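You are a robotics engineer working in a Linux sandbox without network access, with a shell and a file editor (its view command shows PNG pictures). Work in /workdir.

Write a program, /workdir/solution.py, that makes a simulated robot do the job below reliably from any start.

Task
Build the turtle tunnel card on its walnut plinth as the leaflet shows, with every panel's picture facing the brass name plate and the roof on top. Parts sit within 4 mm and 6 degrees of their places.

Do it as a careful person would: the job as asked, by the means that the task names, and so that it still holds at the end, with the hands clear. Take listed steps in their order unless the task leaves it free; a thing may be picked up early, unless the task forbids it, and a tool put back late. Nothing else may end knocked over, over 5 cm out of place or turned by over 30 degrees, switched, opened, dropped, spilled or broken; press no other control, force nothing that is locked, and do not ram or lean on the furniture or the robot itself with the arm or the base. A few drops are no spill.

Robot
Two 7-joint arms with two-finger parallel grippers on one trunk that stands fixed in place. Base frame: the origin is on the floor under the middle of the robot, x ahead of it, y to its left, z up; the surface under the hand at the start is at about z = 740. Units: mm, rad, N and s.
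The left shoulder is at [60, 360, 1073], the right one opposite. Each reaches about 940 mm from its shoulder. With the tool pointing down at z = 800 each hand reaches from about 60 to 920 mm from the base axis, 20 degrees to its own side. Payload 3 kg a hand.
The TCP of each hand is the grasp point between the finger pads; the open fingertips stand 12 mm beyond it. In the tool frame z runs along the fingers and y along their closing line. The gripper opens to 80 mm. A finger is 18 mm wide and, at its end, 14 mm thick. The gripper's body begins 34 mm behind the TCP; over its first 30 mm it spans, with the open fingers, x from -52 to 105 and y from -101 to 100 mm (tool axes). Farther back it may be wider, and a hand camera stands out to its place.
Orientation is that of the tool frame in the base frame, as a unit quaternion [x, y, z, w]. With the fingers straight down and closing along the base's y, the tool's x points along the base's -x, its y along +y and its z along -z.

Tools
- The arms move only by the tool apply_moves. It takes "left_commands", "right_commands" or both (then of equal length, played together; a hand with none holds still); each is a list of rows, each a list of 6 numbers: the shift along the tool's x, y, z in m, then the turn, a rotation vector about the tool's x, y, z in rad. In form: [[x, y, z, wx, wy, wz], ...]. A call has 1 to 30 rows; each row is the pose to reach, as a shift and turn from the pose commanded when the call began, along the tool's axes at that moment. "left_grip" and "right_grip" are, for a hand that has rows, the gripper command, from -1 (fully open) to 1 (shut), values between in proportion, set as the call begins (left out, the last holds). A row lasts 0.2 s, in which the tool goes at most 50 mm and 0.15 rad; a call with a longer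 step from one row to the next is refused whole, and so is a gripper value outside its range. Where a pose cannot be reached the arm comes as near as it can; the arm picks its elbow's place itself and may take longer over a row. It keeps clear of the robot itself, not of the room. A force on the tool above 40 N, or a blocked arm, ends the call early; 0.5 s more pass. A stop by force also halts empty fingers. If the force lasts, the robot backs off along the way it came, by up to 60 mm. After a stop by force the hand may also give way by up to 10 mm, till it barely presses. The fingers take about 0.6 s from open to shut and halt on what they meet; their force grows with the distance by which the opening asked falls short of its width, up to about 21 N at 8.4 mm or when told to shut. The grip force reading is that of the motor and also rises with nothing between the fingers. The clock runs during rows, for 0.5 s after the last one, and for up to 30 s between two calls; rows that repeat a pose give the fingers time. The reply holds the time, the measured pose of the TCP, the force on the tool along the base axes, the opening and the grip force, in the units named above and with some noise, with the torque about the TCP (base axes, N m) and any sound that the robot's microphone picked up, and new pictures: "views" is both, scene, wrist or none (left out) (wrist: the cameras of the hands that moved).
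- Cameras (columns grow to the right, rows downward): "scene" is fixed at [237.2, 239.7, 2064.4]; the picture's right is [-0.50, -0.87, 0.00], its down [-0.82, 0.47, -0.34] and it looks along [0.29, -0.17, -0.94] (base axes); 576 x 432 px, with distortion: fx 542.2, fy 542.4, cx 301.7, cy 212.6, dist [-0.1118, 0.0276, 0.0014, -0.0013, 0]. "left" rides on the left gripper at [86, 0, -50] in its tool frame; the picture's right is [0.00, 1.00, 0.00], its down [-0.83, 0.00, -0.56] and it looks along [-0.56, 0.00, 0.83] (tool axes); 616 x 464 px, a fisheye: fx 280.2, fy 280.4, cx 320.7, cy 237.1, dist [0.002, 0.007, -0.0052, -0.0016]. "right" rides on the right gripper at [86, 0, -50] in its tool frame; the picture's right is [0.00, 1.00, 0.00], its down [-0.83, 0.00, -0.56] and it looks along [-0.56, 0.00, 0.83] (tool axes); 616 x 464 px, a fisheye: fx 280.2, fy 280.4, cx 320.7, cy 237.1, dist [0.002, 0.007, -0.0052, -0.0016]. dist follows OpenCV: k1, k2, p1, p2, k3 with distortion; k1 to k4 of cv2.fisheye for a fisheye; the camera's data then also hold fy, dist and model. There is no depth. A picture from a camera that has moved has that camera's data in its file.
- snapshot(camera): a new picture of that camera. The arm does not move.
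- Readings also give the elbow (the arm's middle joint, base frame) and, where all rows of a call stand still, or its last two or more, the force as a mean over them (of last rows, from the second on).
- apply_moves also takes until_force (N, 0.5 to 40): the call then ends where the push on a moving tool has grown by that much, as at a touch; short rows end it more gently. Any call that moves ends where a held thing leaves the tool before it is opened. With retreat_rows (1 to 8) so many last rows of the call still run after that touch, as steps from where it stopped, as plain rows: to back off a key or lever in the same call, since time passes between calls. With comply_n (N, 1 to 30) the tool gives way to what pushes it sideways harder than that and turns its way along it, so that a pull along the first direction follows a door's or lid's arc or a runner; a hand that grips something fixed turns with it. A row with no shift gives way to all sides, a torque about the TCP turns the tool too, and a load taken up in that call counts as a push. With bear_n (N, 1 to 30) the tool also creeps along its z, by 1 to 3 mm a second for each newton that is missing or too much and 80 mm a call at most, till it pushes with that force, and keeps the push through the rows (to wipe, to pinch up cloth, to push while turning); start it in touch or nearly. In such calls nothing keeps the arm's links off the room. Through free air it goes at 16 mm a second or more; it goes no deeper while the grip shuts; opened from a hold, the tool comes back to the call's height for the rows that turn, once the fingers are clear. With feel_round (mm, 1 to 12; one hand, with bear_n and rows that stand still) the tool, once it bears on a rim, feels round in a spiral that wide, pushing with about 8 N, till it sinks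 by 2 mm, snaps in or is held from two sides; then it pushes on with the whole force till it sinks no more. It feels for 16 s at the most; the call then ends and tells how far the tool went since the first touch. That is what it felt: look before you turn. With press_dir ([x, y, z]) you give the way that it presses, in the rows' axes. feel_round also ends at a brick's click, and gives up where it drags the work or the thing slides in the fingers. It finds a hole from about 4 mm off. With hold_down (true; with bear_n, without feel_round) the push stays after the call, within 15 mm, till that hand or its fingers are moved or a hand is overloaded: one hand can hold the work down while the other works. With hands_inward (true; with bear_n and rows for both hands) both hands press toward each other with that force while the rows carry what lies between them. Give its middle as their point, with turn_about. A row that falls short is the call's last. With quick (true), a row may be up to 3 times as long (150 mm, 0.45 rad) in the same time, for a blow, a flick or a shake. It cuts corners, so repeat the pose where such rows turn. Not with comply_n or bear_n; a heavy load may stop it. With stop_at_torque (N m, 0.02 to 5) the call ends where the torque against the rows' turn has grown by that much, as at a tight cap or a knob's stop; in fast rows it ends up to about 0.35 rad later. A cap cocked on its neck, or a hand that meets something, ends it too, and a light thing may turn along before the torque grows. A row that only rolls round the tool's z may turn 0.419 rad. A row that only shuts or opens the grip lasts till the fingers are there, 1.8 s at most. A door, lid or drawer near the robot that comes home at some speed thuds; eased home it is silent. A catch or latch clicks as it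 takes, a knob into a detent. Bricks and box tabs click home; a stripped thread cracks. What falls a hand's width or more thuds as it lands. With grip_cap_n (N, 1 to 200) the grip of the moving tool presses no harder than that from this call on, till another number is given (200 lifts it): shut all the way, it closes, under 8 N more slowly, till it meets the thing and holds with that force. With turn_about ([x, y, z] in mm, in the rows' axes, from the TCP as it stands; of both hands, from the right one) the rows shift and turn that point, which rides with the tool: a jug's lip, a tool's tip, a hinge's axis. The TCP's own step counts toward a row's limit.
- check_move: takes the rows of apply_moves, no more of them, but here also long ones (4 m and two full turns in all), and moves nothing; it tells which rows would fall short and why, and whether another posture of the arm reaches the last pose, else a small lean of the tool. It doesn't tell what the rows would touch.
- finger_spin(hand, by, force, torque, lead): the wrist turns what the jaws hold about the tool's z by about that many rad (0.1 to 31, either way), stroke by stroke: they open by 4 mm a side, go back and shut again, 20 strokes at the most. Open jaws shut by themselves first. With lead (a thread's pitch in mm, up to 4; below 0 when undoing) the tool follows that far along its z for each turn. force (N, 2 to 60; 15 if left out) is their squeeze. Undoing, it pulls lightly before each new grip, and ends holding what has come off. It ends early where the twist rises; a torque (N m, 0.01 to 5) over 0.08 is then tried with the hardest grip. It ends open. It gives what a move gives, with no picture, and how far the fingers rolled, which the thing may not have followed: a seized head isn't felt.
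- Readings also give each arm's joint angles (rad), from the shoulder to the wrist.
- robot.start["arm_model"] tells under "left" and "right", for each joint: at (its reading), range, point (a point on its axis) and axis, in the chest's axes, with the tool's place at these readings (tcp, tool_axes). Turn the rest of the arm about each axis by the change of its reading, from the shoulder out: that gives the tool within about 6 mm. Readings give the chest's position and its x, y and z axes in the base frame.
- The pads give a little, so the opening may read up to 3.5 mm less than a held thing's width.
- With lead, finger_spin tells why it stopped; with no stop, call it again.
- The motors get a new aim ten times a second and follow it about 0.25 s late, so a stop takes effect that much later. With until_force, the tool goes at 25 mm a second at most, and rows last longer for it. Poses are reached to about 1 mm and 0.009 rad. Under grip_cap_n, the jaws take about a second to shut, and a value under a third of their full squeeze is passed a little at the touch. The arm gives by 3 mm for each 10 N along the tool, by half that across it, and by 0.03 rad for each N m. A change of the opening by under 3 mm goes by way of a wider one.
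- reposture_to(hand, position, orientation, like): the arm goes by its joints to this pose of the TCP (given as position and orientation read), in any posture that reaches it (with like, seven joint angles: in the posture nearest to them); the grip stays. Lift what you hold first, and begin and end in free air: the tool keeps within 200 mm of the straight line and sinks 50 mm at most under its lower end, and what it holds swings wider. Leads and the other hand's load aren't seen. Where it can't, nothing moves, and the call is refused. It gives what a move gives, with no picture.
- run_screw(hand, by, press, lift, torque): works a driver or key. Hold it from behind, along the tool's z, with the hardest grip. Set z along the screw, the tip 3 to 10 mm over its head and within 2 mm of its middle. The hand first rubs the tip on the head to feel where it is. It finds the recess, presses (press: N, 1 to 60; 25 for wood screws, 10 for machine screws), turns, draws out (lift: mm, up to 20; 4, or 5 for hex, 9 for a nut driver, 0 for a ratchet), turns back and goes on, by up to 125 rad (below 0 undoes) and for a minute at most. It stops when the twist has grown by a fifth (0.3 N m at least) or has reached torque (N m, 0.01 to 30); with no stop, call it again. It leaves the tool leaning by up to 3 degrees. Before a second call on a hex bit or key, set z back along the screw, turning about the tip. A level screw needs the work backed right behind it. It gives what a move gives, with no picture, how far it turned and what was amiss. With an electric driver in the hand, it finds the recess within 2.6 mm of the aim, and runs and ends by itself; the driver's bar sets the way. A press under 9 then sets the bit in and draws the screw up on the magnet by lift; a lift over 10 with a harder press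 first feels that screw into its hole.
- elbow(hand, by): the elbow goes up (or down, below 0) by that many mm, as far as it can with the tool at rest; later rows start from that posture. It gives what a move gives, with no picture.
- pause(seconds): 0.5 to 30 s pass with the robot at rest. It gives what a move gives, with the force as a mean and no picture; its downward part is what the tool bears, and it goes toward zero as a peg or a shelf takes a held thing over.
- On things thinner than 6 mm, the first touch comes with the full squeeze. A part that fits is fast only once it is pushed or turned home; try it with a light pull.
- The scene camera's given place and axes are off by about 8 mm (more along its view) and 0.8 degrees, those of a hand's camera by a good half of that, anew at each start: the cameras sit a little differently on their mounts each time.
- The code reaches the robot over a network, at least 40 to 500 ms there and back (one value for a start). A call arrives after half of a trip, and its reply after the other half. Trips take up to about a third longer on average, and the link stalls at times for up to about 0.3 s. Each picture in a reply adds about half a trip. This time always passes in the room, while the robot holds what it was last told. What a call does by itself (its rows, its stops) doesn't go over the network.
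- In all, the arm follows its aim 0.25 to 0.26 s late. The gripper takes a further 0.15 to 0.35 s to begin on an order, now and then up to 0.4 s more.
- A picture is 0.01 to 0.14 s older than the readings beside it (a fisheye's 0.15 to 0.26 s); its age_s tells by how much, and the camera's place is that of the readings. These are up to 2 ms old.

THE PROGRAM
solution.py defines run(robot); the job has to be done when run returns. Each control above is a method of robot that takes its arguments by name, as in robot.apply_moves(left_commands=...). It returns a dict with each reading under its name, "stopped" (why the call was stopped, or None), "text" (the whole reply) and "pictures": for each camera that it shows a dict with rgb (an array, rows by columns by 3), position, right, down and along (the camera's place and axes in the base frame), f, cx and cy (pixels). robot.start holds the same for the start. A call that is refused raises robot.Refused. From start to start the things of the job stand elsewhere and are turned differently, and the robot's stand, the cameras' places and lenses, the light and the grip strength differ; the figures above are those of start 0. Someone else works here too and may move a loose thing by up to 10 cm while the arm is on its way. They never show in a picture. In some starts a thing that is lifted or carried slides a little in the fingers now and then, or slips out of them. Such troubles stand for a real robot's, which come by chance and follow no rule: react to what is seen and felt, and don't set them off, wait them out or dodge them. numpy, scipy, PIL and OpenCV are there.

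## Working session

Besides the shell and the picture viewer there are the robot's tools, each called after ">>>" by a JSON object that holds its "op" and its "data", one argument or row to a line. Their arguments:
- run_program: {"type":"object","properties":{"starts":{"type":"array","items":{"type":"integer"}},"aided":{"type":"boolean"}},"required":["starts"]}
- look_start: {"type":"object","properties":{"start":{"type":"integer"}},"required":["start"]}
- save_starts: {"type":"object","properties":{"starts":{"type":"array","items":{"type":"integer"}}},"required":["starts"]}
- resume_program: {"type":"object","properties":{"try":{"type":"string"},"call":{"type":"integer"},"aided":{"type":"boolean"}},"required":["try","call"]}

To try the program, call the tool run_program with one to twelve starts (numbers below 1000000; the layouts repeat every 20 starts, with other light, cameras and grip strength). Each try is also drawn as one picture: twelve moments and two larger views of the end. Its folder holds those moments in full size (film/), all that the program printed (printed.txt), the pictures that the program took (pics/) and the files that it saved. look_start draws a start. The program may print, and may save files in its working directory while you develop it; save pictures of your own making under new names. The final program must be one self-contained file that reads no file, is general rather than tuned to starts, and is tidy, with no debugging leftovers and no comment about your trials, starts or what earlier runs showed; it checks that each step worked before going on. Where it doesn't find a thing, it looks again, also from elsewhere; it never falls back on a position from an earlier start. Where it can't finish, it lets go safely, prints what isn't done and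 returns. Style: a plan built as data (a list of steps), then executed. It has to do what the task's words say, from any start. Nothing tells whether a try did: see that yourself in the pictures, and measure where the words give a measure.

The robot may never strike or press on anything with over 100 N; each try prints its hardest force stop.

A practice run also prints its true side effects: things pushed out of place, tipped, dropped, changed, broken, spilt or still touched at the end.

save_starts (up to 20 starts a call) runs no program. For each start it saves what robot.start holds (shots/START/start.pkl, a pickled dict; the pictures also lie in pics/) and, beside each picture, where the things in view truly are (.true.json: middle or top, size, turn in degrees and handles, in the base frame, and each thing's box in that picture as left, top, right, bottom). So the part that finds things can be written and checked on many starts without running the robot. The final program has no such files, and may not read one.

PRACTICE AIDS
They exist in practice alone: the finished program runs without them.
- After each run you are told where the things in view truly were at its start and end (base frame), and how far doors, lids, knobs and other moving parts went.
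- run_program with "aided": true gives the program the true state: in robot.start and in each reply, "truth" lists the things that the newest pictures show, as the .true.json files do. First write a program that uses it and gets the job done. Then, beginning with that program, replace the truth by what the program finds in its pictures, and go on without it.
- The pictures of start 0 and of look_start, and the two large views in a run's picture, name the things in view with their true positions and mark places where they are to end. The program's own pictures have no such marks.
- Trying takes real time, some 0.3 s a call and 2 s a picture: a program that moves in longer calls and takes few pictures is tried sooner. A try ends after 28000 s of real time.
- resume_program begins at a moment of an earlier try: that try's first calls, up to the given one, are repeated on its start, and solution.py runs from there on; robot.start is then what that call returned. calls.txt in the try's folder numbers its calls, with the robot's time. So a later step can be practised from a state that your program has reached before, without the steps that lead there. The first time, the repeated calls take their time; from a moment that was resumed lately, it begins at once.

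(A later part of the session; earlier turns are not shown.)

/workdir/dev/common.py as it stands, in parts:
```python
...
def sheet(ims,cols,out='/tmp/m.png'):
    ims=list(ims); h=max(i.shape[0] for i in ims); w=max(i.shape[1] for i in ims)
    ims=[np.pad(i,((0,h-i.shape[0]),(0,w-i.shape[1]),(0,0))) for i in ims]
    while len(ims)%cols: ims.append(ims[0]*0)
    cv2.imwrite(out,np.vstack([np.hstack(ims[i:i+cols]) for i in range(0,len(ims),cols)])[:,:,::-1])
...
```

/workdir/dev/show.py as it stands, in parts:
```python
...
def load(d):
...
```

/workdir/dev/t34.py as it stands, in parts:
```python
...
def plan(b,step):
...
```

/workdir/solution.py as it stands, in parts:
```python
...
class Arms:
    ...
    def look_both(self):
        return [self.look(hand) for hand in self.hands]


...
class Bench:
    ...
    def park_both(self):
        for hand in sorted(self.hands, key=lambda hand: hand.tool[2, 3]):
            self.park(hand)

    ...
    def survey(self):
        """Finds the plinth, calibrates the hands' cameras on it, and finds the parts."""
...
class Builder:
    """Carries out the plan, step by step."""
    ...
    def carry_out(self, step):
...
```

```bash
cd /workdir; cat src/h_builder.py
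```

```text
# ------------------------------------------------------------------ building

TRIES = 4
IN_FINGERS = freedom(4, 0.05, 4, 0.05, 4, 0.05)
SLIDES = [shift(z=depth) @ turn("y", angle) for angle in (0, -7, 7, -14, 14) for depth in (0, 4, 8, 12)]
NUDGES = [(0, 0), (0, 0), (0, 0.9), (0, -0.9), (0.9, 0), (-0.9, 0), (0, 1.8), (0, -1.8)]
SCOOP_HEIGHT, SCOOP_LEAN, OVERHANG = 25.0, 40.0, 19.0


def edge_frame(panel, side, height):
    """A level frame on a side edge of a panel that lies flat, with y pointing away from the panel."""
    away = side * panel.pose[:3, 1] * (1, 1, 0)
    away /= np.linalg.norm(away)
    return pose_from(transform(panel.pose, (0, side * PANEL_WIDTH / 2, height)), [np.cross(away, AXES[2]), away, AXES[2]])


def fingertip_at(frame, panel, lean, opening):
    """The tool with a pad's tip at the frame's origin, leaning to its y, the camera toward the panel's foot."""
    swing = 0 if frame[:3, 0] @ panel.pose[:3, 2] > 0 else 180
    return frame @ turn("x", -lean) @ shift(0, -opening / 2, 12) @ turn("z", swing) @ DOWN


@dataclass
class Load:
    """A part in a hand."""
    hand: Hand
    part: Thing
    grip: Grip
    origin: np.ndarray          # where the part can be set down again
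    hold: np.ndarray = None     # the part's pose in the tool frame

    def is_held(self):
        return self.hand.opening > 0.6

    def tool_for(self, pose):
        return pose @ inverse(self.hold)

    def note_hold(self):
        """Takes the hold from the part's pose, as the pads make it: they centre it and turn it flat against them."""
        hold = inverse(self.hand.tool) @ self.part.pose
        twist = np.arcsin(np.cross((hold @ self.grip.pose)[:3, 1], AXES[1]))
        hold = from_vector(np.r_[0, 0, 0, twist]) @ hold
        self.hold = shift(y=-(hold @ self.grip.pose)[1, 3]) @ hold


class Builder:
    """Carries out the plan, step by step."""

    def __init__(self, robot):
        self.arms = Arms(robot)
        self.bench = Bench(self.arms)
        self.load = None

    # ---- choosing grips

    def has_room(self, hand, part, tool, opening):
        return (self.bench.is_clear(tool, GRIPPER_BODY, part)
                and self.bench.is_clear(tool, hand_boxes(opening), part, margin=-1)
                and hand.can_reach(tool) and hand.can_reach(at_height(tool, level(LOOK_HEIGHT + 30))))

    def can_take(self, hand, part, grip):
        tool = grip.tool(part.pose)
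        return (lowest(tool, GRIPPER_BODY) > level(-PLINTH_HEIGHT) and tool[2, 2] < -0.6
                and self.has_room(hand, part, tool, grip.width + grip.play))

    def can_place(self, hand, step, grip, symmetry):
        tool = self.bench.place_of(step) @ symmetry @ grip.pose
        return (-50 < hand.swing(tool) < 135 and self.bench.is_clear(tool, GRIPPER_BODY, self.bench.parts[step])
                and hand.can_reach(tool) and hand.can_reach(shift(z=step.kind.hover) @ tool))

    def top_grip(self, step, hands):
        """(hand, grip, symmetry) that serves both where the part is and at its place, or None."""
        part = self.bench.parts[step]
        for hand, grip, symmetry in product(hands, step.kind.grips, step.kind.symmetries):
            if (-50 < hand.swing(grip.tool(part.pose)) < 185 and self.can_take(hand, part, grip)
                    and self.can_place(hand, step, grip, symmetry)):
                return hand, grip, symmetry
        return None

    def flat_grip(self, step, hands):
        """(hand, grip) that picks up the part where it lies, or None."""
        for hand, grip in product(hands, step.flat_grips):
            if self.can_take(hand, self.bench.parts[step], grip):
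                return hand, grip
        return None

    # ---- picking up

    def grasp(self, hand, part, grip, origin):
        """Brings the open fingers from 35 mm off to the part and shuts them on it."""
        arms, start, goal = self.arms, hand.aim, grip.tool(part.pose)
        if not arms.feel(hand, goal, 6, 4) or gap(hand.tool, goal)[0] < grip.spare:
            arms.grip(hand, 0)
            if max(0.5, grip.width - 3.5) < hand.opening < grip.width + 0.6 * grip.play:
                self.load = Load(hand, part, grip, origin)
                self.load.note_hold()
                return
            arms.grip(hand, max(hand.opening + 3.6, grip.width + grip.play))
        arms.move(hand, [start], pace=8)
        raise Trouble("the fingers did not get hold of the part")

    def take(self, hand, part, grip):
        """Looks closely at the part and picks it up."""
        arms, bench, other = self.arms, self.bench, self.arms.other(hand)
        is_aside = bench.sideways(hand, part.centre) > 100
        if not (is_aside and bench.is_watching(other)):
            bench.park(other)
        views = [*part.views, bench.look_from(hand, part.centre, 35, 10, 200)]
        if is_aside:
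            bench.watch(other)
        high = max(grip.tool(part.pose, 35)[2, 3], level(LOOK_HEIGHT))
        bench.go(hand, shift(-45, hand.sign * 25) @ at_height(grip.tool(part.pose, 35), high))
        arms.grip(hand, grip.width + grip.play)
        views.append(arms.look(hand))
        if settle(part, [part.pose], part.slack * (0.5, 0.5, 1, 1, 0.5, 0.5), views, bench.things, NARROW) < SURE:
            raise Trouble("the part is not where it was")
        over = grip.tool(part.pose, 35)
        arms.move(hand, [at_height(over, high), over])
        self.grasp(hand, part, grip, part.pose)
        arms.move(hand, [grip.tool(part.pose, 25)], pace=8)

    def push_out(self, hand, panel, side, distance):
        """Pushes a panel that lies flat by this distance, its given side edge going first."""
        frames = [edge_frame(panel, -side, height) for height in (40, 34, 28)]
        tools = [fingertip_at(frame @ shift(0, 22, -4), panel, -lean, 0) for lean in (5, 12, 20) for frame in frames]
        tool = next((tool for tool in tools if self.has_room(hand, panel, tool, 0)), None)
        if tool is None:
            raise Trouble("no finger gets behind the panel")
        way = -frames[0][:3, 1]
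        self.bench.go(hand, shift(z=30) @ tool)
        self.arms.grip(hand, 0)
        self.arms.feel(hand, tool, 3, 3)
        self.arms.feel(hand, shift(*way * (distance + 7.5)) @ shift(z=0.5) @ hand.aim, 4, 4)
        self.arms.move(hand, [shift(*way * -4) @ hand.aim, shift(z=40) @ hand.aim], pace=8)
        self.arms.grip(hand, 80)

    def scoop(self, hand, panel, side):
        """Gets a pad under the side edge that overhangs the board, swings the panel up on it, and pinches it."""
        def tool(away, up, opening=80):
            return fingertip_at(frame @ shift(0, away, up), panel, SCOOP_LEAN, opening)

        arms, frame = self.arms, edge_frame(panel, side, SCOOP_HEIGHT)
        if not self.has_room(hand, panel, tool(6, -10), 80):
            raise Trouble("no finger gets under the panel")
        self.bench.go(hand, tool(6, 15))
        arms.feel(hand, tool(6, -12), 3, 2)
        frame = shift(z=hand.aim[2, 3] - tool(6, 0)[2, 3] + 0.3) @ frame
        angles = np.radians([0, 3, 9, 17, 26, 35, 42, 46, 46])
        ups = PANEL_WIDTH * np.sin(angles)
        # Running ahead of the arc keeps the pad pressed against the edge.
        aways = -8 - PANEL_WIDTH * (1 - np.cos(angles)) - np.minimum(0.4 * ups, 4 + 0.1 * ups)
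        arms.play(hand, [tool(0, 0)] + [tool(away, up) for away, up in zip(aways, ups)])
        for opening in (80, 60, 40, 20, 8, 0, 0):
            arms.play(hand, [tool(aways[-1] - 4, ups[-1] - 4.5, opening)] * 3, opening)
        if not 0.6 < hand.opening < 4:
            raise Trouble("the fingers did not get hold of the part")
        grip = edge_grip(side, SCOOP_HEIGHT)
        self.load = Load(hand, panel, grip, panel.home, inverse(grip.pose))

    def take_over_board_end(self, step, hand):
        """Picks up a panel that lies flat by way of the board's end."""
        def outer_edge():
            """The side of the panel that points there, how squarely, and by how much it overhangs."""
            outward = hand.sign * bench.plinth.pose[:3, 1] @ panel.pose[:3, 1]
            edge = edge_frame(panel, np.sign(outward), SCOOP_HEIGHT)
            return np.sign(outward), abs(outward), bench.sideways(hand, edge[:3, 3]) - BOARD_LENGTH / 2

        bench, panel = self.bench, self.bench.parts[step]
        bench.park(self.arms.other(hand))
        for _ in range(3):
            side, squareness, overhang = outer_edge()
            if squareness < 0.6 or abs(panel.pose[2, 0]) < 0.8:
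                break
            if overhang > OVERHANG - 5:
                return self.scoop(hand, panel, side)
            self.push_out(hand, panel, side, (OVERHANG - overhang) / squareness)
            bench.look_around(step)
        raise Trouble("no grip gets at the part")

    def hand_over(self, step):
        """Holds the load upright for the other hand, which takes it by the top. Returns the symmetry to place it with."""
        arms, bench, given = self.arms, self.bench, self.load
        giver, taker, part = given.hand, arms.other(given.hand), given.part
        bench.park(taker)
        bench.go(giver, shift(480, giver.sign * 20, level(190)) @ turn("z", -giver.sign * 100) @ turn("y", -85) @ DOWN)
        guesses = [giver.tool @ slide @ given.hold for slide in SLIDES]
        views = [arms.look(giver), bench.look_from(taker, transform(guesses[0], part.shape.centre), 20, 25, 260)]
        if not given.is_held() or settle(part, guesses, ANYHOW, views, bench.things) < SURE:
            raise Trouble("the part is not in the fingers as it should be")
        choice = self.top_grip(step, [taker])
        if choice is None:
            raise Trouble("the other hand cannot take the part over")
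        _, grip, symmetry = choice
        bench.go(taker, grip.tool(part.pose, 90))
        arms.move(taker, [grip.tool(part.pose, 35)], opening=grip.width + grip.play)
        self.grasp(taker, part, grip, part.home)
        arms.grip(giver, given.grip.width + given.grip.play)
        arms.move(giver, [giver.aim @ shift(z=-60)], pace=10)
        bench.park(giver)
        bench.go(taker, self.load.tool_for(bench.place_of(step) @ shift(z=130) @ symmetry))
        return symmetry

    def pick_up(self, step):
        """Gets the part into a hand that holds it by the top. Returns the symmetry to place it with."""
        part = self.bench.parts[step]
        hands = self.bench.nearest_hands(part.centre)
        choice = self.top_grip(step, hands)
        if choice is not None:
            hand, grip, symmetry = choice
            self.take(hand, part, grip)
            part.home = part.pose
            return symmetry
        choice = self.flat_grip(step, hands)
        if choice is not None:
            self.take(choice[0], part, choice[1])
        elif step.kind is PANEL:
            self.take_over_board_end(step, hands[0])
        else:
            raise Trouble("no grip gets at the part")
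        return self.hand_over(step)

    # ---- putting down

    def carry(self, pose):
        """Lifts the load clear of all things and brings it to this pose."""
        hand, end = self.load.hand, self.load.tool_for(pose)
        high = max(end[2, 3], hand.aim[2, 3], level(LOOK_HEIGHT))
        self.arms.move(hand, [at_height(hand.aim, high), at_height(end, high), end])

    def measure_load(self):
        """Sees how the part sits in the fingers, in which it may have slid, and where the card is."""
        load = self.load
        if not load.is_held():
            raise Trouble("the part has left the fingers")
        axes = np.abs(load.hold[:3, :3].T)
        loose = np.r_[axes @ IN_FINGERS[:3], axes @ IN_FINGERS[3:]]
        guesses = [load.hand.tool @ slide @ load.hold for slide in SLIDES]
        if not self.bench.measure(load.part, guesses, loose, self.arms.look_both()):
            raise Trouble("the part or the card is not as it should be")
        load.note_hold()

    def insert(self, step, symmetry):
        """Lowers the load into its place, lifting it and aiming anew whenever it catches."""
        def tool_over(height, nudge=(0, 0)):
            return self.load.tool_for(self.bench.place_of(step) @ shift(*nudge, height) @ symmetry)

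        arms, hand, entry = self.arms, self.load.hand, step.kind.entry
        self.carry(self.bench.place_of(step) @ shift(z=step.kind.hover) @ symmetry)
        self.bench.watch(arms.other(hand))
        self.measure_load()
        for nudge in NUDGES:
            arms.move(hand, [tool_over(entry + 6)], pace=10)
            self.measure_load()
            arms.move(hand, [tool_over(entry + 2.5, nudge)])
            stages = ((entry - 5, nudge), 5, 1), ((min(entry - 6, 6),), 6, 4), ((-2,), 4, 1.5)
            for goal, force, pace in stages:
                if arms.feel(hand, tool_over(*goal), force, pace):
                    break
            if not self.load.is_held():
                raise Trouble("the part has left the fingers")
            if hand.tool[2, 3] - tool_over(0)[2, 3] < 2.5:
                return
        raise Trouble("the part does not go in")

    def release(self):
        """Opens the fingers just enough, draws them straight up, and steps back to see the part."""
        hand, width = self.load.hand, self.load.hand.opening
        self.load = None
        self.arms.grip(hand, width + 3.6)
        self.arms.move(hand, [shift(z=30) @ hand.aim], pace=8)
        above = at_height(hand.aim, max(hand.aim[2, 3], level(LOOK_HEIGHT + 20)))
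        self.arms.move(hand, [above, shift(x=-40) @ above], opening=max(40, width + 10))

    def put_back(self):
        """Sets the load down where it came from."""
        load, arms = self.load, self.arms
        self.bench.park(arms.other(load.hand))
        over, high = shift(z=50) @ load.tool_for(load.origin), level(LOOK_HEIGHT + 70)
        arms.move(load.hand, [at_height(load.hand.aim, high)], pace=8)
        arms.travel(load.hand, at_height(over, high))
        arms.move(load.hand, [over, load.tool_for(load.origin @ shift(*np.multiply(20, load.grip.way)))])
        arms.feel(load.hand, shift(z=-1) @ load.tool_for(load.origin), 4, 2)

    def free_hands(self):
        """Leaves both hands empty, open and away from the work."""
        load = self.load
        if load is not None:
            try:
                if load.is_held():
                    self.put_back()
            except Trouble as trouble:
                print(f"While putting a part back: {trouble}.")
            load.part.pose = load.hand.tool @ load.hold
            self.release()
        self.bench.park_both()
        for hand in self.arms.hands:
            self.arms.grip(hand, 80)

    # ---- the plan

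    def join(self, step):
        self.insert(step, self.pick_up(step))
        self.release()
        if not self.bench.shows_in_place(step, self.arms.look_both()):
            raise Trouble("the part does not show in its place")

    def carry_out(self, step):
        bench = self.bench
        for attempt in range(TRIES):
            try:
                if attempt or bench.parts[step].pose is None:
                    bench.look_around(step)
                if not bench.is_in_place(step):
                    self.join(step)
                bench.built.append(step)
                return
            except Trouble as trouble:
                print(f"{step.name}: {trouble}.")
                self.free_hands()
        raise Trouble(f"the {step.name} could not be placed")

    def build(self, plan):
        self.bench.survey()
        for step in plan:
            self.carry_out(step)
        self.bench.park_both()


def run(robot):
    builder = Builder(robot)
    try:
        builder.build(PLAN)
    except Trouble as trouble:
        missing = [step.name for step in PLAN if step not in builder.bench.built]
        print(f"Stopped, as {trouble}. Not in place: {', '.join(missing) or 'nothing'}.")
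```

```bash
cd /workdir; cat src/*.py > solution.py; python -c "import solution"; cat dev/rec.py; cat dev/inject.py; cat dev/cfg.py; cat dev/resume.py; cat dev/t34.py; cat dev/sumry.py
```

```text
# ---- development recorder
import pickle as _pk, time as _tm, os as _os, warnings as _wn
_wn.simplefilter('ignore')
_B=[None]; _R=[None]; _BU=[None]
def _pv(T): return np.r_[T[:3,3],Rotation.from_matrix(T[:3,:3]).as_euler('xyz',degrees=True)]
def _nm(t): return getattr(t,'name','card')
def _rel(t):
    if t.pose is None: return None
    p=_B[0].plinth
    return _pv(t.pose if t is p or p.pose is None or _nm(t)=='card' else inverse(p.pose)@t.pose)
class _Rec:
    def __init__(s,robot):
        s._r=robot; s.start=robot.start; s.Refused=robot.Refused; s._f=open('log.pkl','wb'); _pk.dump(('start',{},robot.start),s._f); s.last=robot.start; s.n=0; s.t=0
    def __getattr__(s,name):
        def call(**kw):
            try: r=getattr(s._r,name)(**kw)
            except s.Refused as e:
                print(f'   [{s.n}] TROUBLE refused',name,kw.get('hand'),str(e)[:200]); raise
            s.n+=1
            b=_B[0]
            r['_state']=dict(things={t.name:t.pose for t in b.things},hands=[(h.mount_error,h.camera_offset,h.aim) for h in b.hands],built=len(b.built),homes={t.name:t.home for t in b.things}) if b else None
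            _pk.dump((name,kw,r),s._f); s._f.flush(); s.last=r; s.t=r.get('t',s.t)
            sd='left' if 'left_commands' in kw or kw.get('hand')=='left' else 'right'
            if 'until_force' in kw or 'bear_n' in kw or (r.get('stopped')) or kw.get(sd+'_grip')==1:
                print(f'   [{s.n} t={s.t}] {sd} at',np.array(r[sd+'_position']),'F',np.array(r[sd+'_contact_force']),'w',r[sd+'_gripper_width'],'STOP '+r['stopped'][:90] if r.get('stopped') else '')
            for l in r.get('text','').split('\n'):
                if any(w in l for w in ('sound','heard','thud','click','out of reach','would meet')): print(f'   [{s.n}] NOTE:',l[:200])
            return r
        return call
def _truth(t):
    w=_nm(t).split()[-1 if 'wall' in _nm(t) else 0]
    return [(x['centre'],x['yaw'],x['tilt']) for x in _R[0].last.get('truth',[]) if w in x['name']]
_settle=settle
def settle(thing,guesses,loose,views,things,*a,**k):
    b=_settle(thing,guesses,loose,views,things,*a,**k)
    print(f'   [{_R[0].n}] settle {_nm(thing)[:10]:10s}',_rel(thing),f'sup {b:.2f} col {colour_match(thing,views,things):.2f}','moved',np.array(gap(guesses[0],thing.pose)),*(('c',thing.centre,_truth(thing)) if loose[2]>=5 and loose[0]<=5 else ()))
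    return b
_meas=Bench.measure; _sup=support; _sups=[]
def support(*a):
    v=_sup(*a); _sups.append(v); return v
def _m(s,part,guesses,loose,views):
    p0=guesses[0]; _sups.clear(); b=_meas(s,part,guesses,loose,views)
    best=max(zip(_sups[0::2],_sups[1::2]))
    print(f'   [{_R[0].n}] measure {part.name[:10]:10s}',_rel(part),f'sup {min(best):.2f}','moved',np.array(gap(p0,part.pose)),f'col {colour_match(part,views,s.things):.2f}','plinth',_pv(s.plinth.pose)[[0,1,5]]); return b
Bench.measure=_m
_binit=Bench.__init__
def _init(s,*a):
    _binit(s,*a); _B[0]=s; s.plinth.name='plinth'
    for st,p in s.parts.items(): p.name=st.name
Bench.__init__=_init
_take=Builder.take
def _t(s,hand,part,grip):
    print(f'== {part.name} [{_R[0].n} t={_R[0].t} cpu={_tm.process_time():.0f}]',hand.side,_pv(grip.pose),grip.play); return _take(s,hand,part,grip)
Builder.take=_t
_tinit=Trouble.__init__
def _ti(s,*a): print(f'   [{_R[0].n}] TROUBLE',*a); Exception.__init__(s,*a)
Trouble.__init__=_ti
_run=run
def run(robot):
    np.set_printoptions(suppress=True,linewidth=170,precision=2)
    _R[0]=_Rec(robot)
    import sys,io
    out=sys.stdout; f=open('trace.txt','w'); sys.stdout=f
    try: _run(_R[0])
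    except Exception as e:
        import traceback; print(traceback.format_exc()); print('Stopped CRASH',repr(e)[:100])
    finally:
        sys.stdout=out; f.close()
        for l in open('trace.txt'):
            if ('TROUBLE' in l and 'on purpose' not in l) or l.startswith('Stopped') or l.startswith('SAY'): print(l.strip()[:170 if l.startswith('SAY') else 90])


# ---- development: drop parts on purpose to practise recovery
_carry=Builder.carry; _done=set(); _rng=[None]; _which=[None]
def _drop_carry(s,pose):
    part=s.load.part; hand=s.load.hand
    if _rng[0] is None:
        _rng[0]=np.random.default_rng(int(abs(s.arms.robot.start['left_position'][0]*10))+SEED)
        _which[0]=WHICH(_rng[0])
    if part.name in _done or not any(w in part.name for w in _which[0]): return _carry(s,pose)
    _done.add(part.name)
    end=s.load.tool_for(pose); high=max(end[2,3],hand.aim[2,3],level(LOOK_HEIGHT))
    a,b=at_height(hand.aim,high),at_height(end,high); u=_rng[0].uniform(*RANGE)
    way=[between(hand.aim,a,1+u)] if u<0 else [a,between(a,b,u)]
    s.arms.move(hand,way); s.arms.grip(hand,hand.opening+6); s.arms.grip(hand,0); s.arms.look(hand)
    print(f'SAY drop {part.name[:5]} u={u:.2f} [{_R[0].n}]',_truth(part))
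    raise Trouble('dropped on purpose')
Builder.carry=_drop_carry
_co=Builder.carry_out
def _go_on(s,step):
    try: _co(s,step)
    except Trouble:
        if step.kind is WALL: raise
Builder.carry_out=_go_on
TRIES=3
SEED=1; RANGE=(-0.7,0.5)
WHICH=lambda r:['teal','green','pink','cream','roof']


# ---- development: restore a builder from a recorded try
def _readlog(d):
    out=[]; f=open(f'/workdir/runs/{d}/log.pkl','rb')
    while True:
        try: out.append(_pk.load(f))
        except EOFError: return out
def restore(robot,d,call):
    log=_readlog(d); now=robot.start
    p=f'/workdir/runs/{d}/start0.pkl'
    robot.start=_pk.load(open(p,'rb'))[2] if _os.path.exists(p) else log[0][2]; _pk.dump(('start0',{},robot.start),open('start0.pkl','wb'))
    builder=Builder(robot); b=builder.bench; st=log[call][2]['_state']
    for t in b.things: t.pose=st['things'][t.name]
    for step,t in b.parts.items():
        t.slack=step.kind.slack; t.home=st['homes'][t.name] if 'homes' in st else next((r['_state']['things'][t.name] for n,k,r in log[33:] if r['_state']['things'][t.name] is not None),None)
    b.built[:]=PLAN[:st['built']]
    last=robot.pause(seconds=0.5)
    for h,x in zip(b.hands,st['hands']):
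        h.mount_error,h.camera_offset=x[:2]; h.read(last); h.aim=h.tool; h.aim_doubt=4
    return builder
def tr(name):
    for t in _R[0].last.get('truth',[]):
        if name in t['name']: return t
def say(builder,hand,name,tag=''):
    h=hand; print('SAY',tag,'tool',_pv(h.tool),'F',h.force,'w',h.opening)
def peek(builder,hand,name,tag=''):
    builder.arms.look(hand); t=tr(name)
    print('SAY',tag,f'[{_R[0].n}]',t and (t['centre'],t['yaw'],t['tilt'],t['foot_top_z']))
from t30 import *
import t26,t30
t30.load=t26.load2
def plan(b,step):
    B=Builder.__new__(Builder); B.arms=b.arms; B.bench=b; part=b.parts[step]
    hands=b.nearest_hands(part.centre); ch=B.top_grip(step,hands)
    if ch: return ('top',ch[0].side,pv(ch[1].pose),ch[1].slant,ch[1].play)
    ch=B.flat_grip(step,hands)
    if ch: return ('flat',ch[0].side,pv(ch[1].pose))
    hand=hands[0]; side=hand.sign
    ok=[(lean,h) for lean in (5,12,20) for h in (40,34,28) if B.has_room(hand,part,fingertip_at(edge_frame(part,-side,h)@shift(0,22,-4),part,-lean,0),0)]
    p=part.pose; part.pose=shift(y=side*42)@p
    sc=B.has_room(hand,part,fingertip_at(edge_frame(part,side,25)@shift(0,6,-10),part,40,80),80); part.pose=p
    return ('push',ok[:2],sc)
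if __name__=='__main__':
  b,vs,log=bench_at('040_start16',40); b.built[:]=PLAN[:2]
  homes={s:b.parts[s].pose for s in PLAN}; homes[PLAN[2]]=b.plinth.pose@shift(-4,232,-23)
  for k in range(2,7):
    step=PLAN[k]; b.built[:]=PLAN[:k]; b.set_plinth(b.plinth.pose)
    h=shift(*homes[step][:3,3])
    for a in (-100,-70,-55,-41,-25,25,41,55,70,100):
        b.parts[step].pose=h@shift(z=13 if abs(a)>50 else 8)@turn('y',a)
        print(step.name[:5],a,*plan(b,step))
import sys,re,glob
for d in sorted(glob.glob(f'/workdir/runs/{sys.argv[1]}_*')):
    L=open(d+'/trace.txt').read().split('\n'); cur=None; out=[]; n=0; sup=[]
    for l in L:
        if l.startswith('=='):
            if cur: out.append(f'{cur}{n-3 or ""}')
            cur=l.split()[1][:3]; n=0
        if ' measure ' in l:
            n+=1; m=re.search(r'sup (\S+) moved \[ *(\S+) +([^\] ]+)',l); sup.append(float(m[1]))
            if float(m[2])>2.5 or float(m[3])>2: out.append(f'<{l.split()[0]}{m[2]},{m[3]}>')
    out.append(f'{cur}{n-3 or ""}')
    print(d.split('/')[-1],' '.join(out),'minsup',min(sup or [0]))
```

>>> {"op": "run_program", "data": {
  "starts": [100,101,102]
}}

```text
start 100: the program ran to its end; ended at 476 s after 257 calls; force stops 0; side effects: none; picture: runs/049_start100/film.png
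truly, at the start (base frame, mm): grooved side wall middle [672.0, 154.0, 805.0], turned -90.0 degrees; grooved side wall middle [672.0, -94.0, 805.0], turned 90.0 degrees; cream window panel middle [719.0, -202.0, 791.0], turned -90.0 degrees; pink coral panel middle [540.0, 262.0, 791.0], turned -90.0 degrees; green turtle panel middle [720.0, 262.0, 791.0], turned -90.0 degrees; teal wave panel middle [650.0, -202.0, 791.0], turned -90.0 degrees; blue bubble panel middle [630.0, 262.0, 791.0], turned -90.0 degrees; walnut roof middle [519.0, -270.0, 764.0], turned -101.0 degrees; walnut plinth middle [629.0, 30.0, 763.0], turned -90.0 degrees; tunnel card board middle [627.0, 30.0, 752.0], turned -90.0 degrees; tunnel card leaflet middle [892.0, 30.0, 873.0], turned -90.0 degrees
truly, at the end (base frame, mm): grooved side wall middle [640.0, 87.0, 813.0], turned -90.0 degrees; grooved side wall middle [640.0, -26.0, 813.0], turned 90.0 degrees; cream window panel middle [603.0, 30.0, 815.0], turned -90.0 degrees; pink coral panel middle [622.0, 30.0, 815.0], turned -90.0 degrees; green turtle panel middle [640.0, 30.0, 815.0], turned -90.0 degrees; teal wave panel middle [658.0, 30.0, 815.0], turned -90.0 degrees; walnut roof middle [640.0, 31.0, 870.0], turned -90.0 degrees

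start 101: the program ran to its end; ended at 507 s after 259 calls; force stops 0; side effects: none; picture: runs/049_start101/film.png
truly, at the start (base frame, mm): grooved side wall middle [672.0, 204.0, 805.0], turned -90.0 degrees; grooved side wall middle [672.0, -44.0, 805.0], turned 90.0 degrees; cream window panel middle [719.0, -152.0, 791.0], turned -90.0 degrees; pink coral panel middle [540.0, 312.0, 791.0], turned -90.0 degrees; green turtle panel middle [720.0, 312.0, 791.0], turned -90.0 degrees; teal wave panel middle [650.0, -152.0, 791.0], turned -90.0 degrees; blue bubble panel middle [630.0, 312.0, 791.0], turned -90.0 degrees; walnut roof middle [458.0, -32.0, 761.0], turned 162.0 degrees; walnut plinth middle [629.0, 80.0, 763.0], turned -90.0 degrees; tunnel card board middle [627.0, 80.0, 752.0], turned -90.0 degrees
truly, at the end (base frame, mm): grooved side wall middle [640.0, 137.0, 813.0], turned -90.0 degrees; grooved side wall middle [639.0, 24.0, 813.0], turned 90.0 degrees; cream window panel middle [603.0, 81.0, 815.0], turned -90.0 degrees; pink coral panel middle [622.0, 81.0, 815.0], turned -90.0 degrees; green turtle panel middle [639.0, 80.0, 815.0], turned -90.0 degrees; teal wave panel middle [657.0, 81.0, 815.0], turned -90.0 degrees; walnut roof middle [639.0, 81.0, 870.0], turned 90.0 degrees

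start 102: the program ran to its end; ended at 420 s after 262 calls; force stops 0; side effects: none; picture: runs/049_start102/film.png
truly, at the start (base frame, mm): grooved side wall middle [672.0, 154.0, 805.0], turned -90.0 degrees; grooved side wall middle [672.0, -94.0, 805.0], turned 90.0 degrees; cream window panel middle [720.0, -202.0, 791.0], turned -90.0 degrees; pink coral panel middle [539.0, 262.0, 791.0], turned -90.0 degrees; green turtle panel middle [720.0, 262.0, 791.0], turned -90.0 degrees; teal wave panel middle [650.0, -202.0, 791.0], turned -90.0 degrees; blue bubble panel middle [630.0, 262.0, 791.0], turned -90.0 degrees; walnut roof middle [540.0, -233.0, 764.0], turned 8.0 degrees; walnut plinth middle [629.0, 30.0, 763.0], turned -90.0 degrees; tunnel card board middle [627.0, 30.0, 752.0], turned -90.0 degrees; tunnel card leaflet middle [892.0, 30.0, 873.0], turned -90.0 degrees
truly, at the end (base frame, mm): grooved side wall middle [637.0, 87.0, 813.0], turned -90.0 degrees; grooved side wall middle [637.0, -27.0, 813.0], turned 90.0 degrees; cream window panel middle [601.0, 29.0, 815.0], turned -90.0 degrees; pink coral panel middle [620.0, 30.0, 815.0], turned -90.0 degrees; green turtle panel middle [637.0, 30.0, 815.0], turned -90.0 degrees; teal wave panel middle [655.0, 30.0, 815.0], turned -90.0 degrees; walnut roof middle [638.0, 30.0, 870.0], turned 90.0 degrees
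```

```bash
cd /workdir; grep -l "left the fingers\|left the tool\|leaves the tool" runs/*/trace.txt runs/*/printed.txt 2>/dev/null | xargs -n1 dirname | sort -u; for d in runs/0[0-3]*/ runs/04*/; do if [ -f $d/trace.txt ]; then n=$(grep -c "TROUBLE" $d/trace.txt); p=$(grep -c "on purpose" $d/trace.txt); [ $n -gt 0 ] && echo "$d $n $p: $(grep -m1 TROUBLE $d/trace.txt | cut -c1-110)"; fi; done; cat dev/x27.py; cat dev/x23.py; cat dev/t30.py
```

```text
runs/008_start0
runs/009_start2
runs/010_start3
runs/012_start14
runs/012_start18
runs/014_start12
runs/015_start14
runs/037_start27
runs/037_start28
runs/038_start28
runs/010_start1/ 5 0:    [196] TROUBLE the part is not in the fingers as it was taken
runs/010_start13/ 3 0:    [200] TROUBLE a move was stopped: stopped in row 12 (right hand): the arm was blocked (forearm on something
runs/010_start14/ 8 0:    [177] TROUBLE the part is not in the fingers as it was taken
runs/010_start2/ 1 0:    [202] TROUBLE a move was stopped: stopped in row 15 (right hand): the arm was blocked; the commanded pose i
runs/010_start3/ 7 0:    [168] TROUBLE a move was stopped: stopped in row 9 (left hand): the held thing left the tool; the commanded
runs/010_start5/ 2 0:    [31] TROUBLE a move was stopped: the left hand fell short of its aim
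runs/010_start6/ 3 0:    [202] TROUBLE a move was stopped: stopped in row 14 (right hand): the arm was blocked; the commanded pose i
runs/010_start9/ 2 0:    [200] TROUBLE a move was stopped: stopped in row 14 (right hand): the arm was blocked; the commanded pose i
runs/011_start3/ 9 0:    [231] TROUBLE refused reposture_to right it found no way there; nothing moved
runs/012_start12/ 5 0:    [129] TROUBLE the part is not where it was
runs/012_start14/ 6 0:    [103] TROUBLE a move was stopped: stopped in row 7 (left hand): the held thing left the tool; the commanded
runs/012_start16/ 5 0:    [212] TROUBLE the part is not where it was
runs/012_start18/ 5 0:    [76] TROUBLE the part has left the fingers
runs/012_start9/ 2 0:    [211] TROUBLE the part is not where it was
runs/014_start12/ 1 0:    [240] TROUBLE a move was stopped: stopped in row 2 (right hand): the held thing left the tool; the commande
runs/015_start14/ 5 0:    [165] TROUBLE a move was stopped: stopped in row 9 (left hand): the held thing left the tool; the commanded
runs/015_start23/ 5 0:    [116] TROUBLE the part is not in its place
runs/033_start14/ 1 0:    [32] TROUBLE the fingers did not get hold of the part
runs/034_start14/ 1 0:    [32] TROUBLE the fingers did not get hold of the part
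runs/036_start16/ 6 10:    [144] TROUBLE dropped on purpose
runs/036_start18/ 9 10:    [141] TROUBLE dropped on purpose
runs/037_start27/ 2 0:    [167] TROUBLE a move was stopped: stopped in row 15 (left hand): the held thing left the tool; the commande
runs/037_start28/ 5 0:    [102] TROUBLE a move was stopped: stopped in row 10 (left hand): the held thing left the tool; the commande
runs/038_start28/ 1 0:    [15] TROUBLE a move was stopped: stopped in row 10 (left hand): the held thing left the tool; the commanded
runs/039_start28/ 1 0:    [1] TROUBLE the left hand cannot reach far enough
runs/048_start16/ 5 0:    [1] TROUBLE no finger gets behind the panel
def _run(robot):
    B=restore(robot,'040_start16',40); b=B.bench
    b.built[:]=PLAN[:2]
    B.carry_out(PLAN[2]); print('SAY done',_R[0].n)
def _run(robot):
    B=restore(robot,'036_start16',98); b=B.bench; arms=B.arms
    b.built[:]=PLAN[:2]
    step=PLAN[2]; part=b.parts[step]
    B.pick_up(step); load=B.load; hand=load.hand
    home=b.plinth.pose@shift(-4,232,-23)
    arms.move(hand,[load.tool_for(home@shift(-3,0,19)@turn('y',-22))],pace=5)
    arms.grip(hand,60); arms.move(hand,[shift(z=50)@hand.aim]); B.load=None
    b.look_around(step); b.park_both(); arms.look(hand)
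    print('SAY',_R[0].n,_truth(part),_pv(part.pose))
from show import *
def bench_at(d,call,L={}):
    if d not in L: L[d]=load(d)
    log,arms,vs,things=L[d]
    b=Bench(arms); st=log[call][2]['_state']
    b.plinth.pose=st['things']['plinth']
    for s,p in b.parts.items(): p.pose=st['things'][s.name]; p.name=s.name
    b.built[:]=PLAN[:st['built']]
    return b,vs,log
if __name__=='__main__':
  for d,calls in (('036_start18',(156,224,289,308,353,422,438,450,466)),):
    for c in calls:
        b,vs,log=bench_at(d,c)
        if c>321: b.built[:]=[s for s in PLAN[:7 if c>393 else 6] if 'pink' not in s.name]
        ks=[k for k in sorted(vs) if k<=c][-2:]; views=[vs[k] for k in ks]
        card,things=b.card()
        s=settle(card,[card.pose],freedom(6,6,.01,.01,.01,4),views,things)
        print(d,ks,f'{s:.2f}',pv(card.pose),[pv(v.mount_error) for v in views])
```

```bash
cd /workdir; cat > dev/cfg.py <<'E'
SEED=2; RANGE=(0.0,0.9)
WHICH=lambda r:['blue']
TRIES=4
def _stop(s,plan):
    s.bench.survey()
    for step in plan[:3]: s.carry_out(step)
    s.bench.park_both(); s.arms.look_both(); print('SAY end',_R[0].n,[x.name[:5] for x in s.bench.built])
Builder.build=_stop
E
cat src/*.py dev/rec.py dev/inject.py dev/cfg.py > solution.py; python -c "import solution"
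```

```text
(no output)
```

>>> {"op": "run_program", "data": {
  "starts": [3,4,5,6,7,8],
  "aided": true
}}

```text
start 3: the program ran to its end; ended at 484 s after 186 calls; force stops 0; side effects: none; picture: runs/050_start3/film.png
truly, at the start (base frame, mm): grooved side wall middle [722.0, 254.0, 805.0], turned -90.0 degrees; grooved side wall middle [722.0, 6.0, 805.0], turned 90.0 degrees; cream window panel middle [769.0, -102.0, 791.0], turned -90.0 degrees; pink coral panel middle [590.0, 362.0, 791.0], turned -90.0 degrees; green turtle panel middle [770.0, 362.0, 791.0], turned -90.0 degrees; teal wave panel middle [700.0, -102.0, 791.0], turned -90.0 degrees; blue bubble panel middle [680.0, 362.0, 791.0], turned -90.0 degrees; walnut roof middle [541.0, -117.0, 763.0], turned -4.0 degrees; walnut plinth middle [679.0, 130.0, 763.0], turned -90.0 degrees; tunnel card board middle [677.0, 130.0, 752.0], turned -90.0 degrees
truly, at the end (base frame, mm): grooved side wall middle [687.0, 186.0, 813.0], turned -90.0 degrees; grooved side wall middle [687.0, 73.0, 813.0], turned 90.0 degrees; cream window panel middle [769.0, -102.0, 791.0], turned -90.0 degrees; pink coral panel middle [590.0, 362.0, 791.0], turned -90.0 degrees; green turtle panel middle [770.0, 362.0, 791.0], turned -90.0 degrees; teal wave panel middle [700.0, -102.0, 791.0], turned -90.0 degrees; blue bubble panel middle [675.0, 372.0, 764.0], turned 90.0 degrees; walnut roof middle [541.0, -117.0, 763.0], turned -4.0 degrees
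SAY drop blue  u=0.65 [105] [([675.0, 372.0, 764.0], 90.0, 90)]
[139] TROUBLE no finger gets behind the panel
[160] TROUBLE no finger gets behind the panel
[181] TROUBLE no finger gets behind the panel
[184] TROUBLE the blue bubble panel could not be placed
SAY end 186 ['left ', 'right']

start 4: the program ran to its end; ended at 468 s after 177 calls; force stops 0; side effects: none; picture: runs/050_start4/film.png
truly, at the start (base frame, mm): grooved side wall middle [672.0, 154.0, 805.0], turned -90.0 degrees; grooved side wall middle [672.0, -94.0, 805.0], turned 90.0 degrees; cream window panel middle [720.0, -202.0, 791.0], turned -90.0 degrees; pink coral panel middle [539.0, 262.0, 791.0], turned -90.0 degrees; green turtle panel middle [720.0, 262.0, 791.0], turned -90.0 degrees; teal wave panel middle [650.0, -202.0, 791.0], turned -90.0 degrees; blue bubble panel middle [630.0, 262.0, 791.0], turned -90.0 degrees; walnut roof middle [500.0, -156.0, 764.0], turned -75.0 degrees; walnut plinth middle [629.0, 30.0, 763.0], turned -90.0 degrees; tunnel card board middle [627.0, 30.0, 752.0], turned -90.0 degrees; tunnel card leaflet middle [892.0, 30.0, 873.0], turned -90.0 degrees
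truly, at the end (base frame, mm): grooved side wall middle [636.0, 87.0, 813.0], turned -90.0 degrees; grooved side wall middle [637.0, -26.0, 813.0], turned 90.0 degrees; cream window panel middle [720.0, -202.0, 791.0], turned -90.0 degrees; pink coral panel middle [539.0, 262.0, 791.0], turned -90.0 degrees; green turtle panel middle [720.0, 262.0, 791.0], turned -90.0 degrees; teal wave panel middle [650.0, -202.0, 791.0], turned -90.0 degrees; blue bubble panel middle [591.0, 246.0, 759.0], turned -90.0 degrees; walnut roof middle [500.0, -156.0, 764.0], turned -75.0 degrees
SAY drop blue  u=0.07 [107] [([591.0, 246.0, 759.0], -90.0, 99)]
[132] TROUBLE no finger gets behind the panel
[152] TROUBLE no finger gets behind the panel
[172] TROUBLE no finger gets behind the panel
[175] TROUBLE the blue bubble panel could not be placed
SAY end 177 ['left ', 'right']

start 5: the program ran to its end; ended at 683 s after 246 calls; force stops 0; side effects: none; picture: runs/050_start5/film.png
truly, at the start (base frame, mm): grooved side wall middle [672.0, 154.0, 805.0], turned -90.0 degrees; grooved side wall middle [672.0, -94.0, 805.0], turned 90.0 degrees; cream window panel middle [719.0, -202.0, 791.0], turned -90.0 degrees; pink coral panel middle [540.0, 262.0, 791.0], turned -90.0 degrees; green turtle panel middle [720.0, 262.0, 791.0], turned -90.0 degrees; teal wave panel middle [650.0, -202.0, 791.0], turned -90.0 degrees; blue bubble panel middle [630.0, 262.0, 791.0], turned -90.0 degrees; walnut roof middle [475.0, -139.0, 761.0], turned 95.0 degrees; walnut plinth middle [629.0, 30.0, 763.0], turned -90.0 degrees; tunnel card board middle [627.0, 30.0, 752.0], turned -90.0 degrees; tunnel card leaflet middle [892.0, 30.0, 873.0], turned -90.0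 degrees
truly, at the end (base frame, mm): grooved side wall middle [637.0, 86.0, 813.0], turned -90.0 degrees; grooved side wall middle [637.0, -26.0, 813.0], turned 90.0 degrees; cream window panel middle [719.0, -202.0, 791.0], turned -90.0 degrees; pink coral panel middle [539.0, 262.0, 791.0], turned -90.0 degrees; green turtle panel middle [720.0, 262.0, 791.0], turned -90.0 degrees; teal wave panel middle [650.0, -202.0, 791.0], turned -90.0 degrees; blue bubble panel middle [599.0, 205.0, 761.0], turned -178.0 degrees; walnut roof middle [475.0, -139.0, 761.0], turned 95.0 degrees
SAY drop blue  u=0.51 [107] [([599.0, 205.0, 761.0], -178.0, 77)]
[160] TROUBLE the part is not to be seen
[200] TROUBLE the part is not to be seen
[240] TROUBLE the part is not to be seen
[244] TROUBLE the blue bubble panel could not be placed
SAY end 246 ['left ', 'right']

start 6: the program ran to its end; ended at 456 s after 196 calls; force stops 0; side effects: none; picture: runs/050_start6/film.png
truly, at the start (base frame, mm): grooved side wall middle [672.0, 154.0, 805.0], turned -90.0 degrees; grooved side wall middle [672.0, -94.0, 805.0], turned 90.0 degrees; cream window panel middle [720.0, -202.0, 791.0], turned -90.0 degrees; pink coral panel middle [539.0, 262.0, 791.0], turned -90.0 degrees; green turtle panel middle [720.0, 262.0, 791.0], turned -90.0 degrees; teal wave panel middle [650.0, -202.0, 791.0], turned -90.0 degrees; blue bubble panel middle [630.0, 262.0, 791.0], turned -90.0 degrees; walnut roof middle [514.0, -170.0, 764.0], turned -41.0 degrees; walnut plinth middle [629.0, 30.0, 763.0], turned -90.0 degrees; tunnel card board middle [627.0, 30.0, 752.0], turned -90.0 degrees; tunnel card leaflet middle [892.0, 30.0, 873.0], turned -90.0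 degrees
truly, at the end (base frame, mm): grooved side wall middle [637.0, 87.0, 813.0], turned -90.0 degrees; grooved side wall middle [637.0, -26.0, 813.0], turned 90.0 degrees; cream window panel middle [720.0, -202.0, 791.0], turned -90.0 degrees; pink coral panel middle [538.0, 262.0, 791.0], turned -90.0 degrees; green turtle panel middle [720.0, 262.0, 791.0], turned -90.0 degrees; teal wave panel middle [650.0, -202.0, 791.0], turned -90.0 degrees; blue bubble panel middle [582.0, 282.0, 759.0], turned 90.0 degrees; walnut roof middle [514.0, -170.0, 764.0], turned -41.0 degrees
SAY drop blue  u=0.62 [117] [([582.0, 282.0, 759.0], 90.0, 99)]
[150] TROUBLE no finger gets behind the panel
[170] TROUBLE no finger gets behind the panel
[191] TROUBLE no finger gets behind the panel
[194] TROUBLE the blue bubble panel could not be placed
SAY end 196 ['left ', 'right']

start 7: the program ran to its end; ended at 381 s after 183 calls; force stops 0; side effects: none; picture: runs/050_start7/film.png
truly, at the start (base frame, mm): grooved side wall middle [672.0, 154.0, 805.0], turned -90.0 degrees; grooved side wall middle [672.0, -94.0, 805.0], turned 90.0 degrees; cream window panel middle [720.0, -202.0, 791.0], turned -90.0 degrees; pink coral panel middle [539.0, 262.0, 791.0], turned -90.0 degrees; green turtle panel middle [720.0, 262.0, 791.0], turned -90.0 degrees; teal wave panel middle [650.0, -202.0, 791.0], turned -90.0 degrees; blue bubble panel middle [630.0, 262.0, 791.0], turned -90.0 degrees; walnut roof middle [480.0, -145.0, 762.0], turned -121.0 degrees; walnut plinth middle [629.0, 30.0, 763.0], turned -90.0 degrees; tunnel card board middle [627.0, 30.0, 752.0], turned -90.0 degrees; tunnel card leaflet middle [892.0, 30.0, 873.0],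 turned -90.0 degrees
truly, at the end (base frame, mm): grooved side wall middle [637.0, 87.0, 813.0], turned -90.0 degrees; grooved side wall middle [636.0, -26.0, 813.0], turned 90.0 degrees; cream window panel middle [720.0, -202.0, 791.0], turned -90.0 degrees; pink coral panel middle [539.0, 262.0, 791.0], turned -90.0 degrees; green turtle panel middle [720.0, 262.0, 791.0], turned -90.0 degrees; teal wave panel middle [650.0, -202.0, 791.0], turned -90.0 degrees; blue bubble panel middle [593.0, 213.0, 759.0], turned -90.0 degrees; walnut roof middle [480.0, -145.0, 762.0], turned -121.0 degrees
SAY drop blue  u=0.22 [112] [([593.0, 213.0, 759.0], -90.0, 100)]
[138] TROUBLE no finger gets behind the panel
[158] TROUBLE no finger gets behind the panel
[178] TROUBLE no finger gets behind the panel
[181] TROUBLE the blue bubble panel could not be placed
SAY end 183 ['left ', 'right']

start 8: the program ran to its end; ended at 416 s after 178 calls; force stops 0; side effects: none; picture: runs/050_start8/film.png
truly, at the start (base frame, mm): grooved side wall middle [722.0, 154.0, 805.0], turned -90.0 degrees; grooved side wall middle [722.0, -94.0, 805.0], turned 90.0 degrees; cream window panel middle [769.0, -202.0, 791.0], turned -90.0 degrees; pink coral panel middle [590.0, 262.0, 791.0], turned -90.0 degrees; green turtle panel middle [770.0, 262.0, 791.0], turned -90.0 degrees; teal wave panel middle [700.0, -202.0, 791.0], turned -90.0 degrees; blue bubble panel middle [680.0, 262.0, 791.0], turned -90.0 degrees; walnut roof middle [536.0, -164.0, 763.0], turned 136.0 degrees; walnut plinth middle [679.0, 30.0, 763.0], turned -90.0 degrees; tunnel card board middle [677.0, 30.0, 752.0], turned -90.0 degrees; tunnel card leaflet middle [942.0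, 30.0, 873.0], turned -90.0 degrees
truly, at the end (base frame, mm): grooved side wall middle [687.0, 87.0, 813.0], turned -90.0 degrees; grooved side wall middle [687.0, -27.0, 813.0], turned 90.0 degrees; cream window panel middle [769.0, -202.0, 791.0], turned -90.0 degrees; pink coral panel middle [590.0, 262.0, 791.0], turned -90.0 degrees; green turtle panel middle [770.0, 262.0, 791.0], turned -90.0 degrees; teal wave panel middle [700.0, -202.0, 791.0], turned -90.0 degrees; blue bubble panel middle [640.0, 244.0, 758.0], turned -90.0 degrees; walnut roof middle [536.0, -164.0, 763.0], turned 136.0 degrees
SAY drop blue  u=0.07 [105] [([640.0, 244.0, 758.0], -90.0, 99)]
[131] TROUBLE no finger gets behind the panel
[152] TROUBLE no finger gets behind the panel
[173] TROUBLE no finger gets behind the panel
[176] TROUBLE the blue bubble panel could not be placed
SAY end 178 ['left ', 'right']
```

```bash
cd /workdir; cat dev/show.py; cat dev/t26.py | head -40; for s in 3 4 5 6 7 8; do echo S$s; grep "settle blue" runs/050_start$s/trace.txt | tail -2 | cut -c1-220; done
```

```text
from common import *
def load(d):
    log=readlog(d); arms=Arms(Fake(log[0][2])); vs={}
    kinds={s.name:s for s in PLAN}
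    for i,(n,kw,r) in enumerate(log[1:],1):
        if 'left_position' in r:
            for h in arms.hands: h.read(r)
        if n=='snapshot':
            h={'left':arms.hands[0],'right':arms.hands[1]}.get(kw['camera'])
            v=View(r['pictures'][kw['camera']],h,[(x.tool,hand_boxes(x.opening)) for x in arms.hands]); v.tool=h.tool if h else None; v.call=i; v.truth=r.get('truth'); vs[i]=v
            v.tools=[x.tool for x in arms.hands]
    st=log[-1][2]['_state']
    for h,x in zip(arms.hands,st['hands']): h.mount_error,h.camera_offset=x[:2]
    def things(i):
        st=log[min(i,len(log)-1)][2]['_state']['things']
        out=[Thing(PLINTH.shape,(WALNUT,WALNUT),p) if n=='plinth' else Thing(kinds[n].kind.shape,kinds[n].colours,p) for n,p in st.items()]
        for t,n in zip(out,st): t.name=n
        return out
    return log,arms,vs,things
if __name__=='__main__':
    log,arms,vs,things=load(sys.argv[1]); ims=[]
    plain='-p' in sys.argv
    for a in [a for a in sys.argv[2:] if a!='-p']:
        i=int(a); 
        if i not in vs: print('no view',i,sorted(vs)); continue
        j=i
        while j in vs: j+=1
        th=things(j)
        im=np.ascontiguousarray(draw(vs[i],[] if plain else th,th,s=1 if len(sys.argv)>7 else 2)); cv2.putText(im,a,(5,20),0,.7,(255,255,0),2); ims.append(im)
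    sheet(ims,3 if len(sys.argv)>7 else 2)
from show import *
import show
def load2(d):
    log=readlog(d); s0=pickle.load(open(f'/workdir/runs/{d}/start0.pkl','rb')); log[0]=s0
    old=show.readlog; show.readlog=lambda _:log; r=load(d); show.readlog=old; return r
if __name__=='__main__':
    log,arms,vs,things=load2('034_start14'); print(sorted(vs))
    k=sorted(vs)[-2:]; th=things(31); th0=things(22)
    sheet([np.ascontiguousarray(draw(vs[i],[t[5]],t,s=2)) for t in (th,th0) for i in k],2)
    for i in k: print(pv(vs[i].tool),vs[i].picture.get('age_s'))
S3
   [181] settle blue bubbl [ -37.33 -132.24  -23.09   -0.15   -5.16    1.86] sup 0.42 col 0.44 moved [1.36 2.19]
   [181] settle blue bubbl [  25.55  242.04  -10.36 -178.42  -89.95  178.92] sup 1.00 col 0.92 moved [379.29  86.05] c [673.93 371.36 762.72] [([675.0, 372.0, 764.0], 90.0, 90)]
S4
   [172] settle blue bubbl [ -34.52 -139.7   -22.68   -0.07   -0.07    1.91] sup 0.78 col 0.10 moved [22.35  4.37]
   [172] settle blue bubbl [  -4.91  215.76   -9.17  177.93  -80.41 -178.09] sup 0.98 col 0.87 moved [379.29  95.59] c [591.01 245.76 757.92] [([591.0, 246.0, 759.0], -90.0, 99)]
S5
   [240] settle blue bubbl [-36.64   5.11 -23.19  -0.05  -0.01   0.73] sup 0.63 col 0.10 moved [9.22 0.73]
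   [240] settle blue bubbl [ 50.74  -0.78  76.41  -9.46 -81.66   8.47] sup 0.51 col 0.45 moved [138.36  81.78] c [648.52  29.66 856.01] [([599.0, 205.0, 761.0], -178.0, 77)]
S6
   [191] settle blue bubbl [-83.37 252.34 -23.21   0.38  -5.99  -4.28] sup 0.40 col 0.33 moved [3.57 4.71]
   [191] settle blue bubbl [-14.53 251.39 -22.45   2.34 -80.59  -2.19] sup 0.98 col 0.97 moved [66.57 76.59] c [583.26 281.29 758.16] [([582.0, 282.0, 759.0], 90.0, 99)]
S7
   [178] settle blue bubbl [-81.97 251.75 -23.17  -0.09  -0.52   1.58] sup 0.52 col 0.15 moved [3.98 3.82]
   [178] settle blue bubbl [  -4.01  182.71   -9.97  179.52  -80.19 -179.18] sup 0.99 col 0.89 moved [102.2   95.81] c [593.27 212.86 757.8 ] [([593.0, 213.0, 759.0], -90.0, 100)]
S8
   [173] settle blue bubbl [ -30.74 -149.29  -22.84    0.08   -1.42   -1.76] sup 0.27 col 0.16 moved [8.59 3.12]
   [173] settle blue bubbl [  -5.78  212.76  -10.78  177.76  -81.4  -178.03] sup 0.97 col 0.86 moved [355.02  94.59] c [640.58 243.33 757.7 ] [([640.0, 244.0, 758.0], -90.0, 99)]
```

```bash
cd /workdir/dev; cat > t40.py <<'E'
from show import *
ims=[]
for s,c in ((3,181),(4,172),(5,None),(6,191),(7,178),(8,173)):
    log,arms,vs,things=load(f'050_start{s}')
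    if c is None: c=sorted(k for k in vs if k>125)[3]
    else: c=sorted(k for k in vs if k<=c)[-3]
    im=np.ascontiguousarray(vs[c].picture['rgb']); cv2.putText(im,f'{s}:{c}',(5,20),0,.7,(255,255,0),2); ims.append(im)
sheet(ims,3)
E
python t40.py
```

```text
(no output)
```

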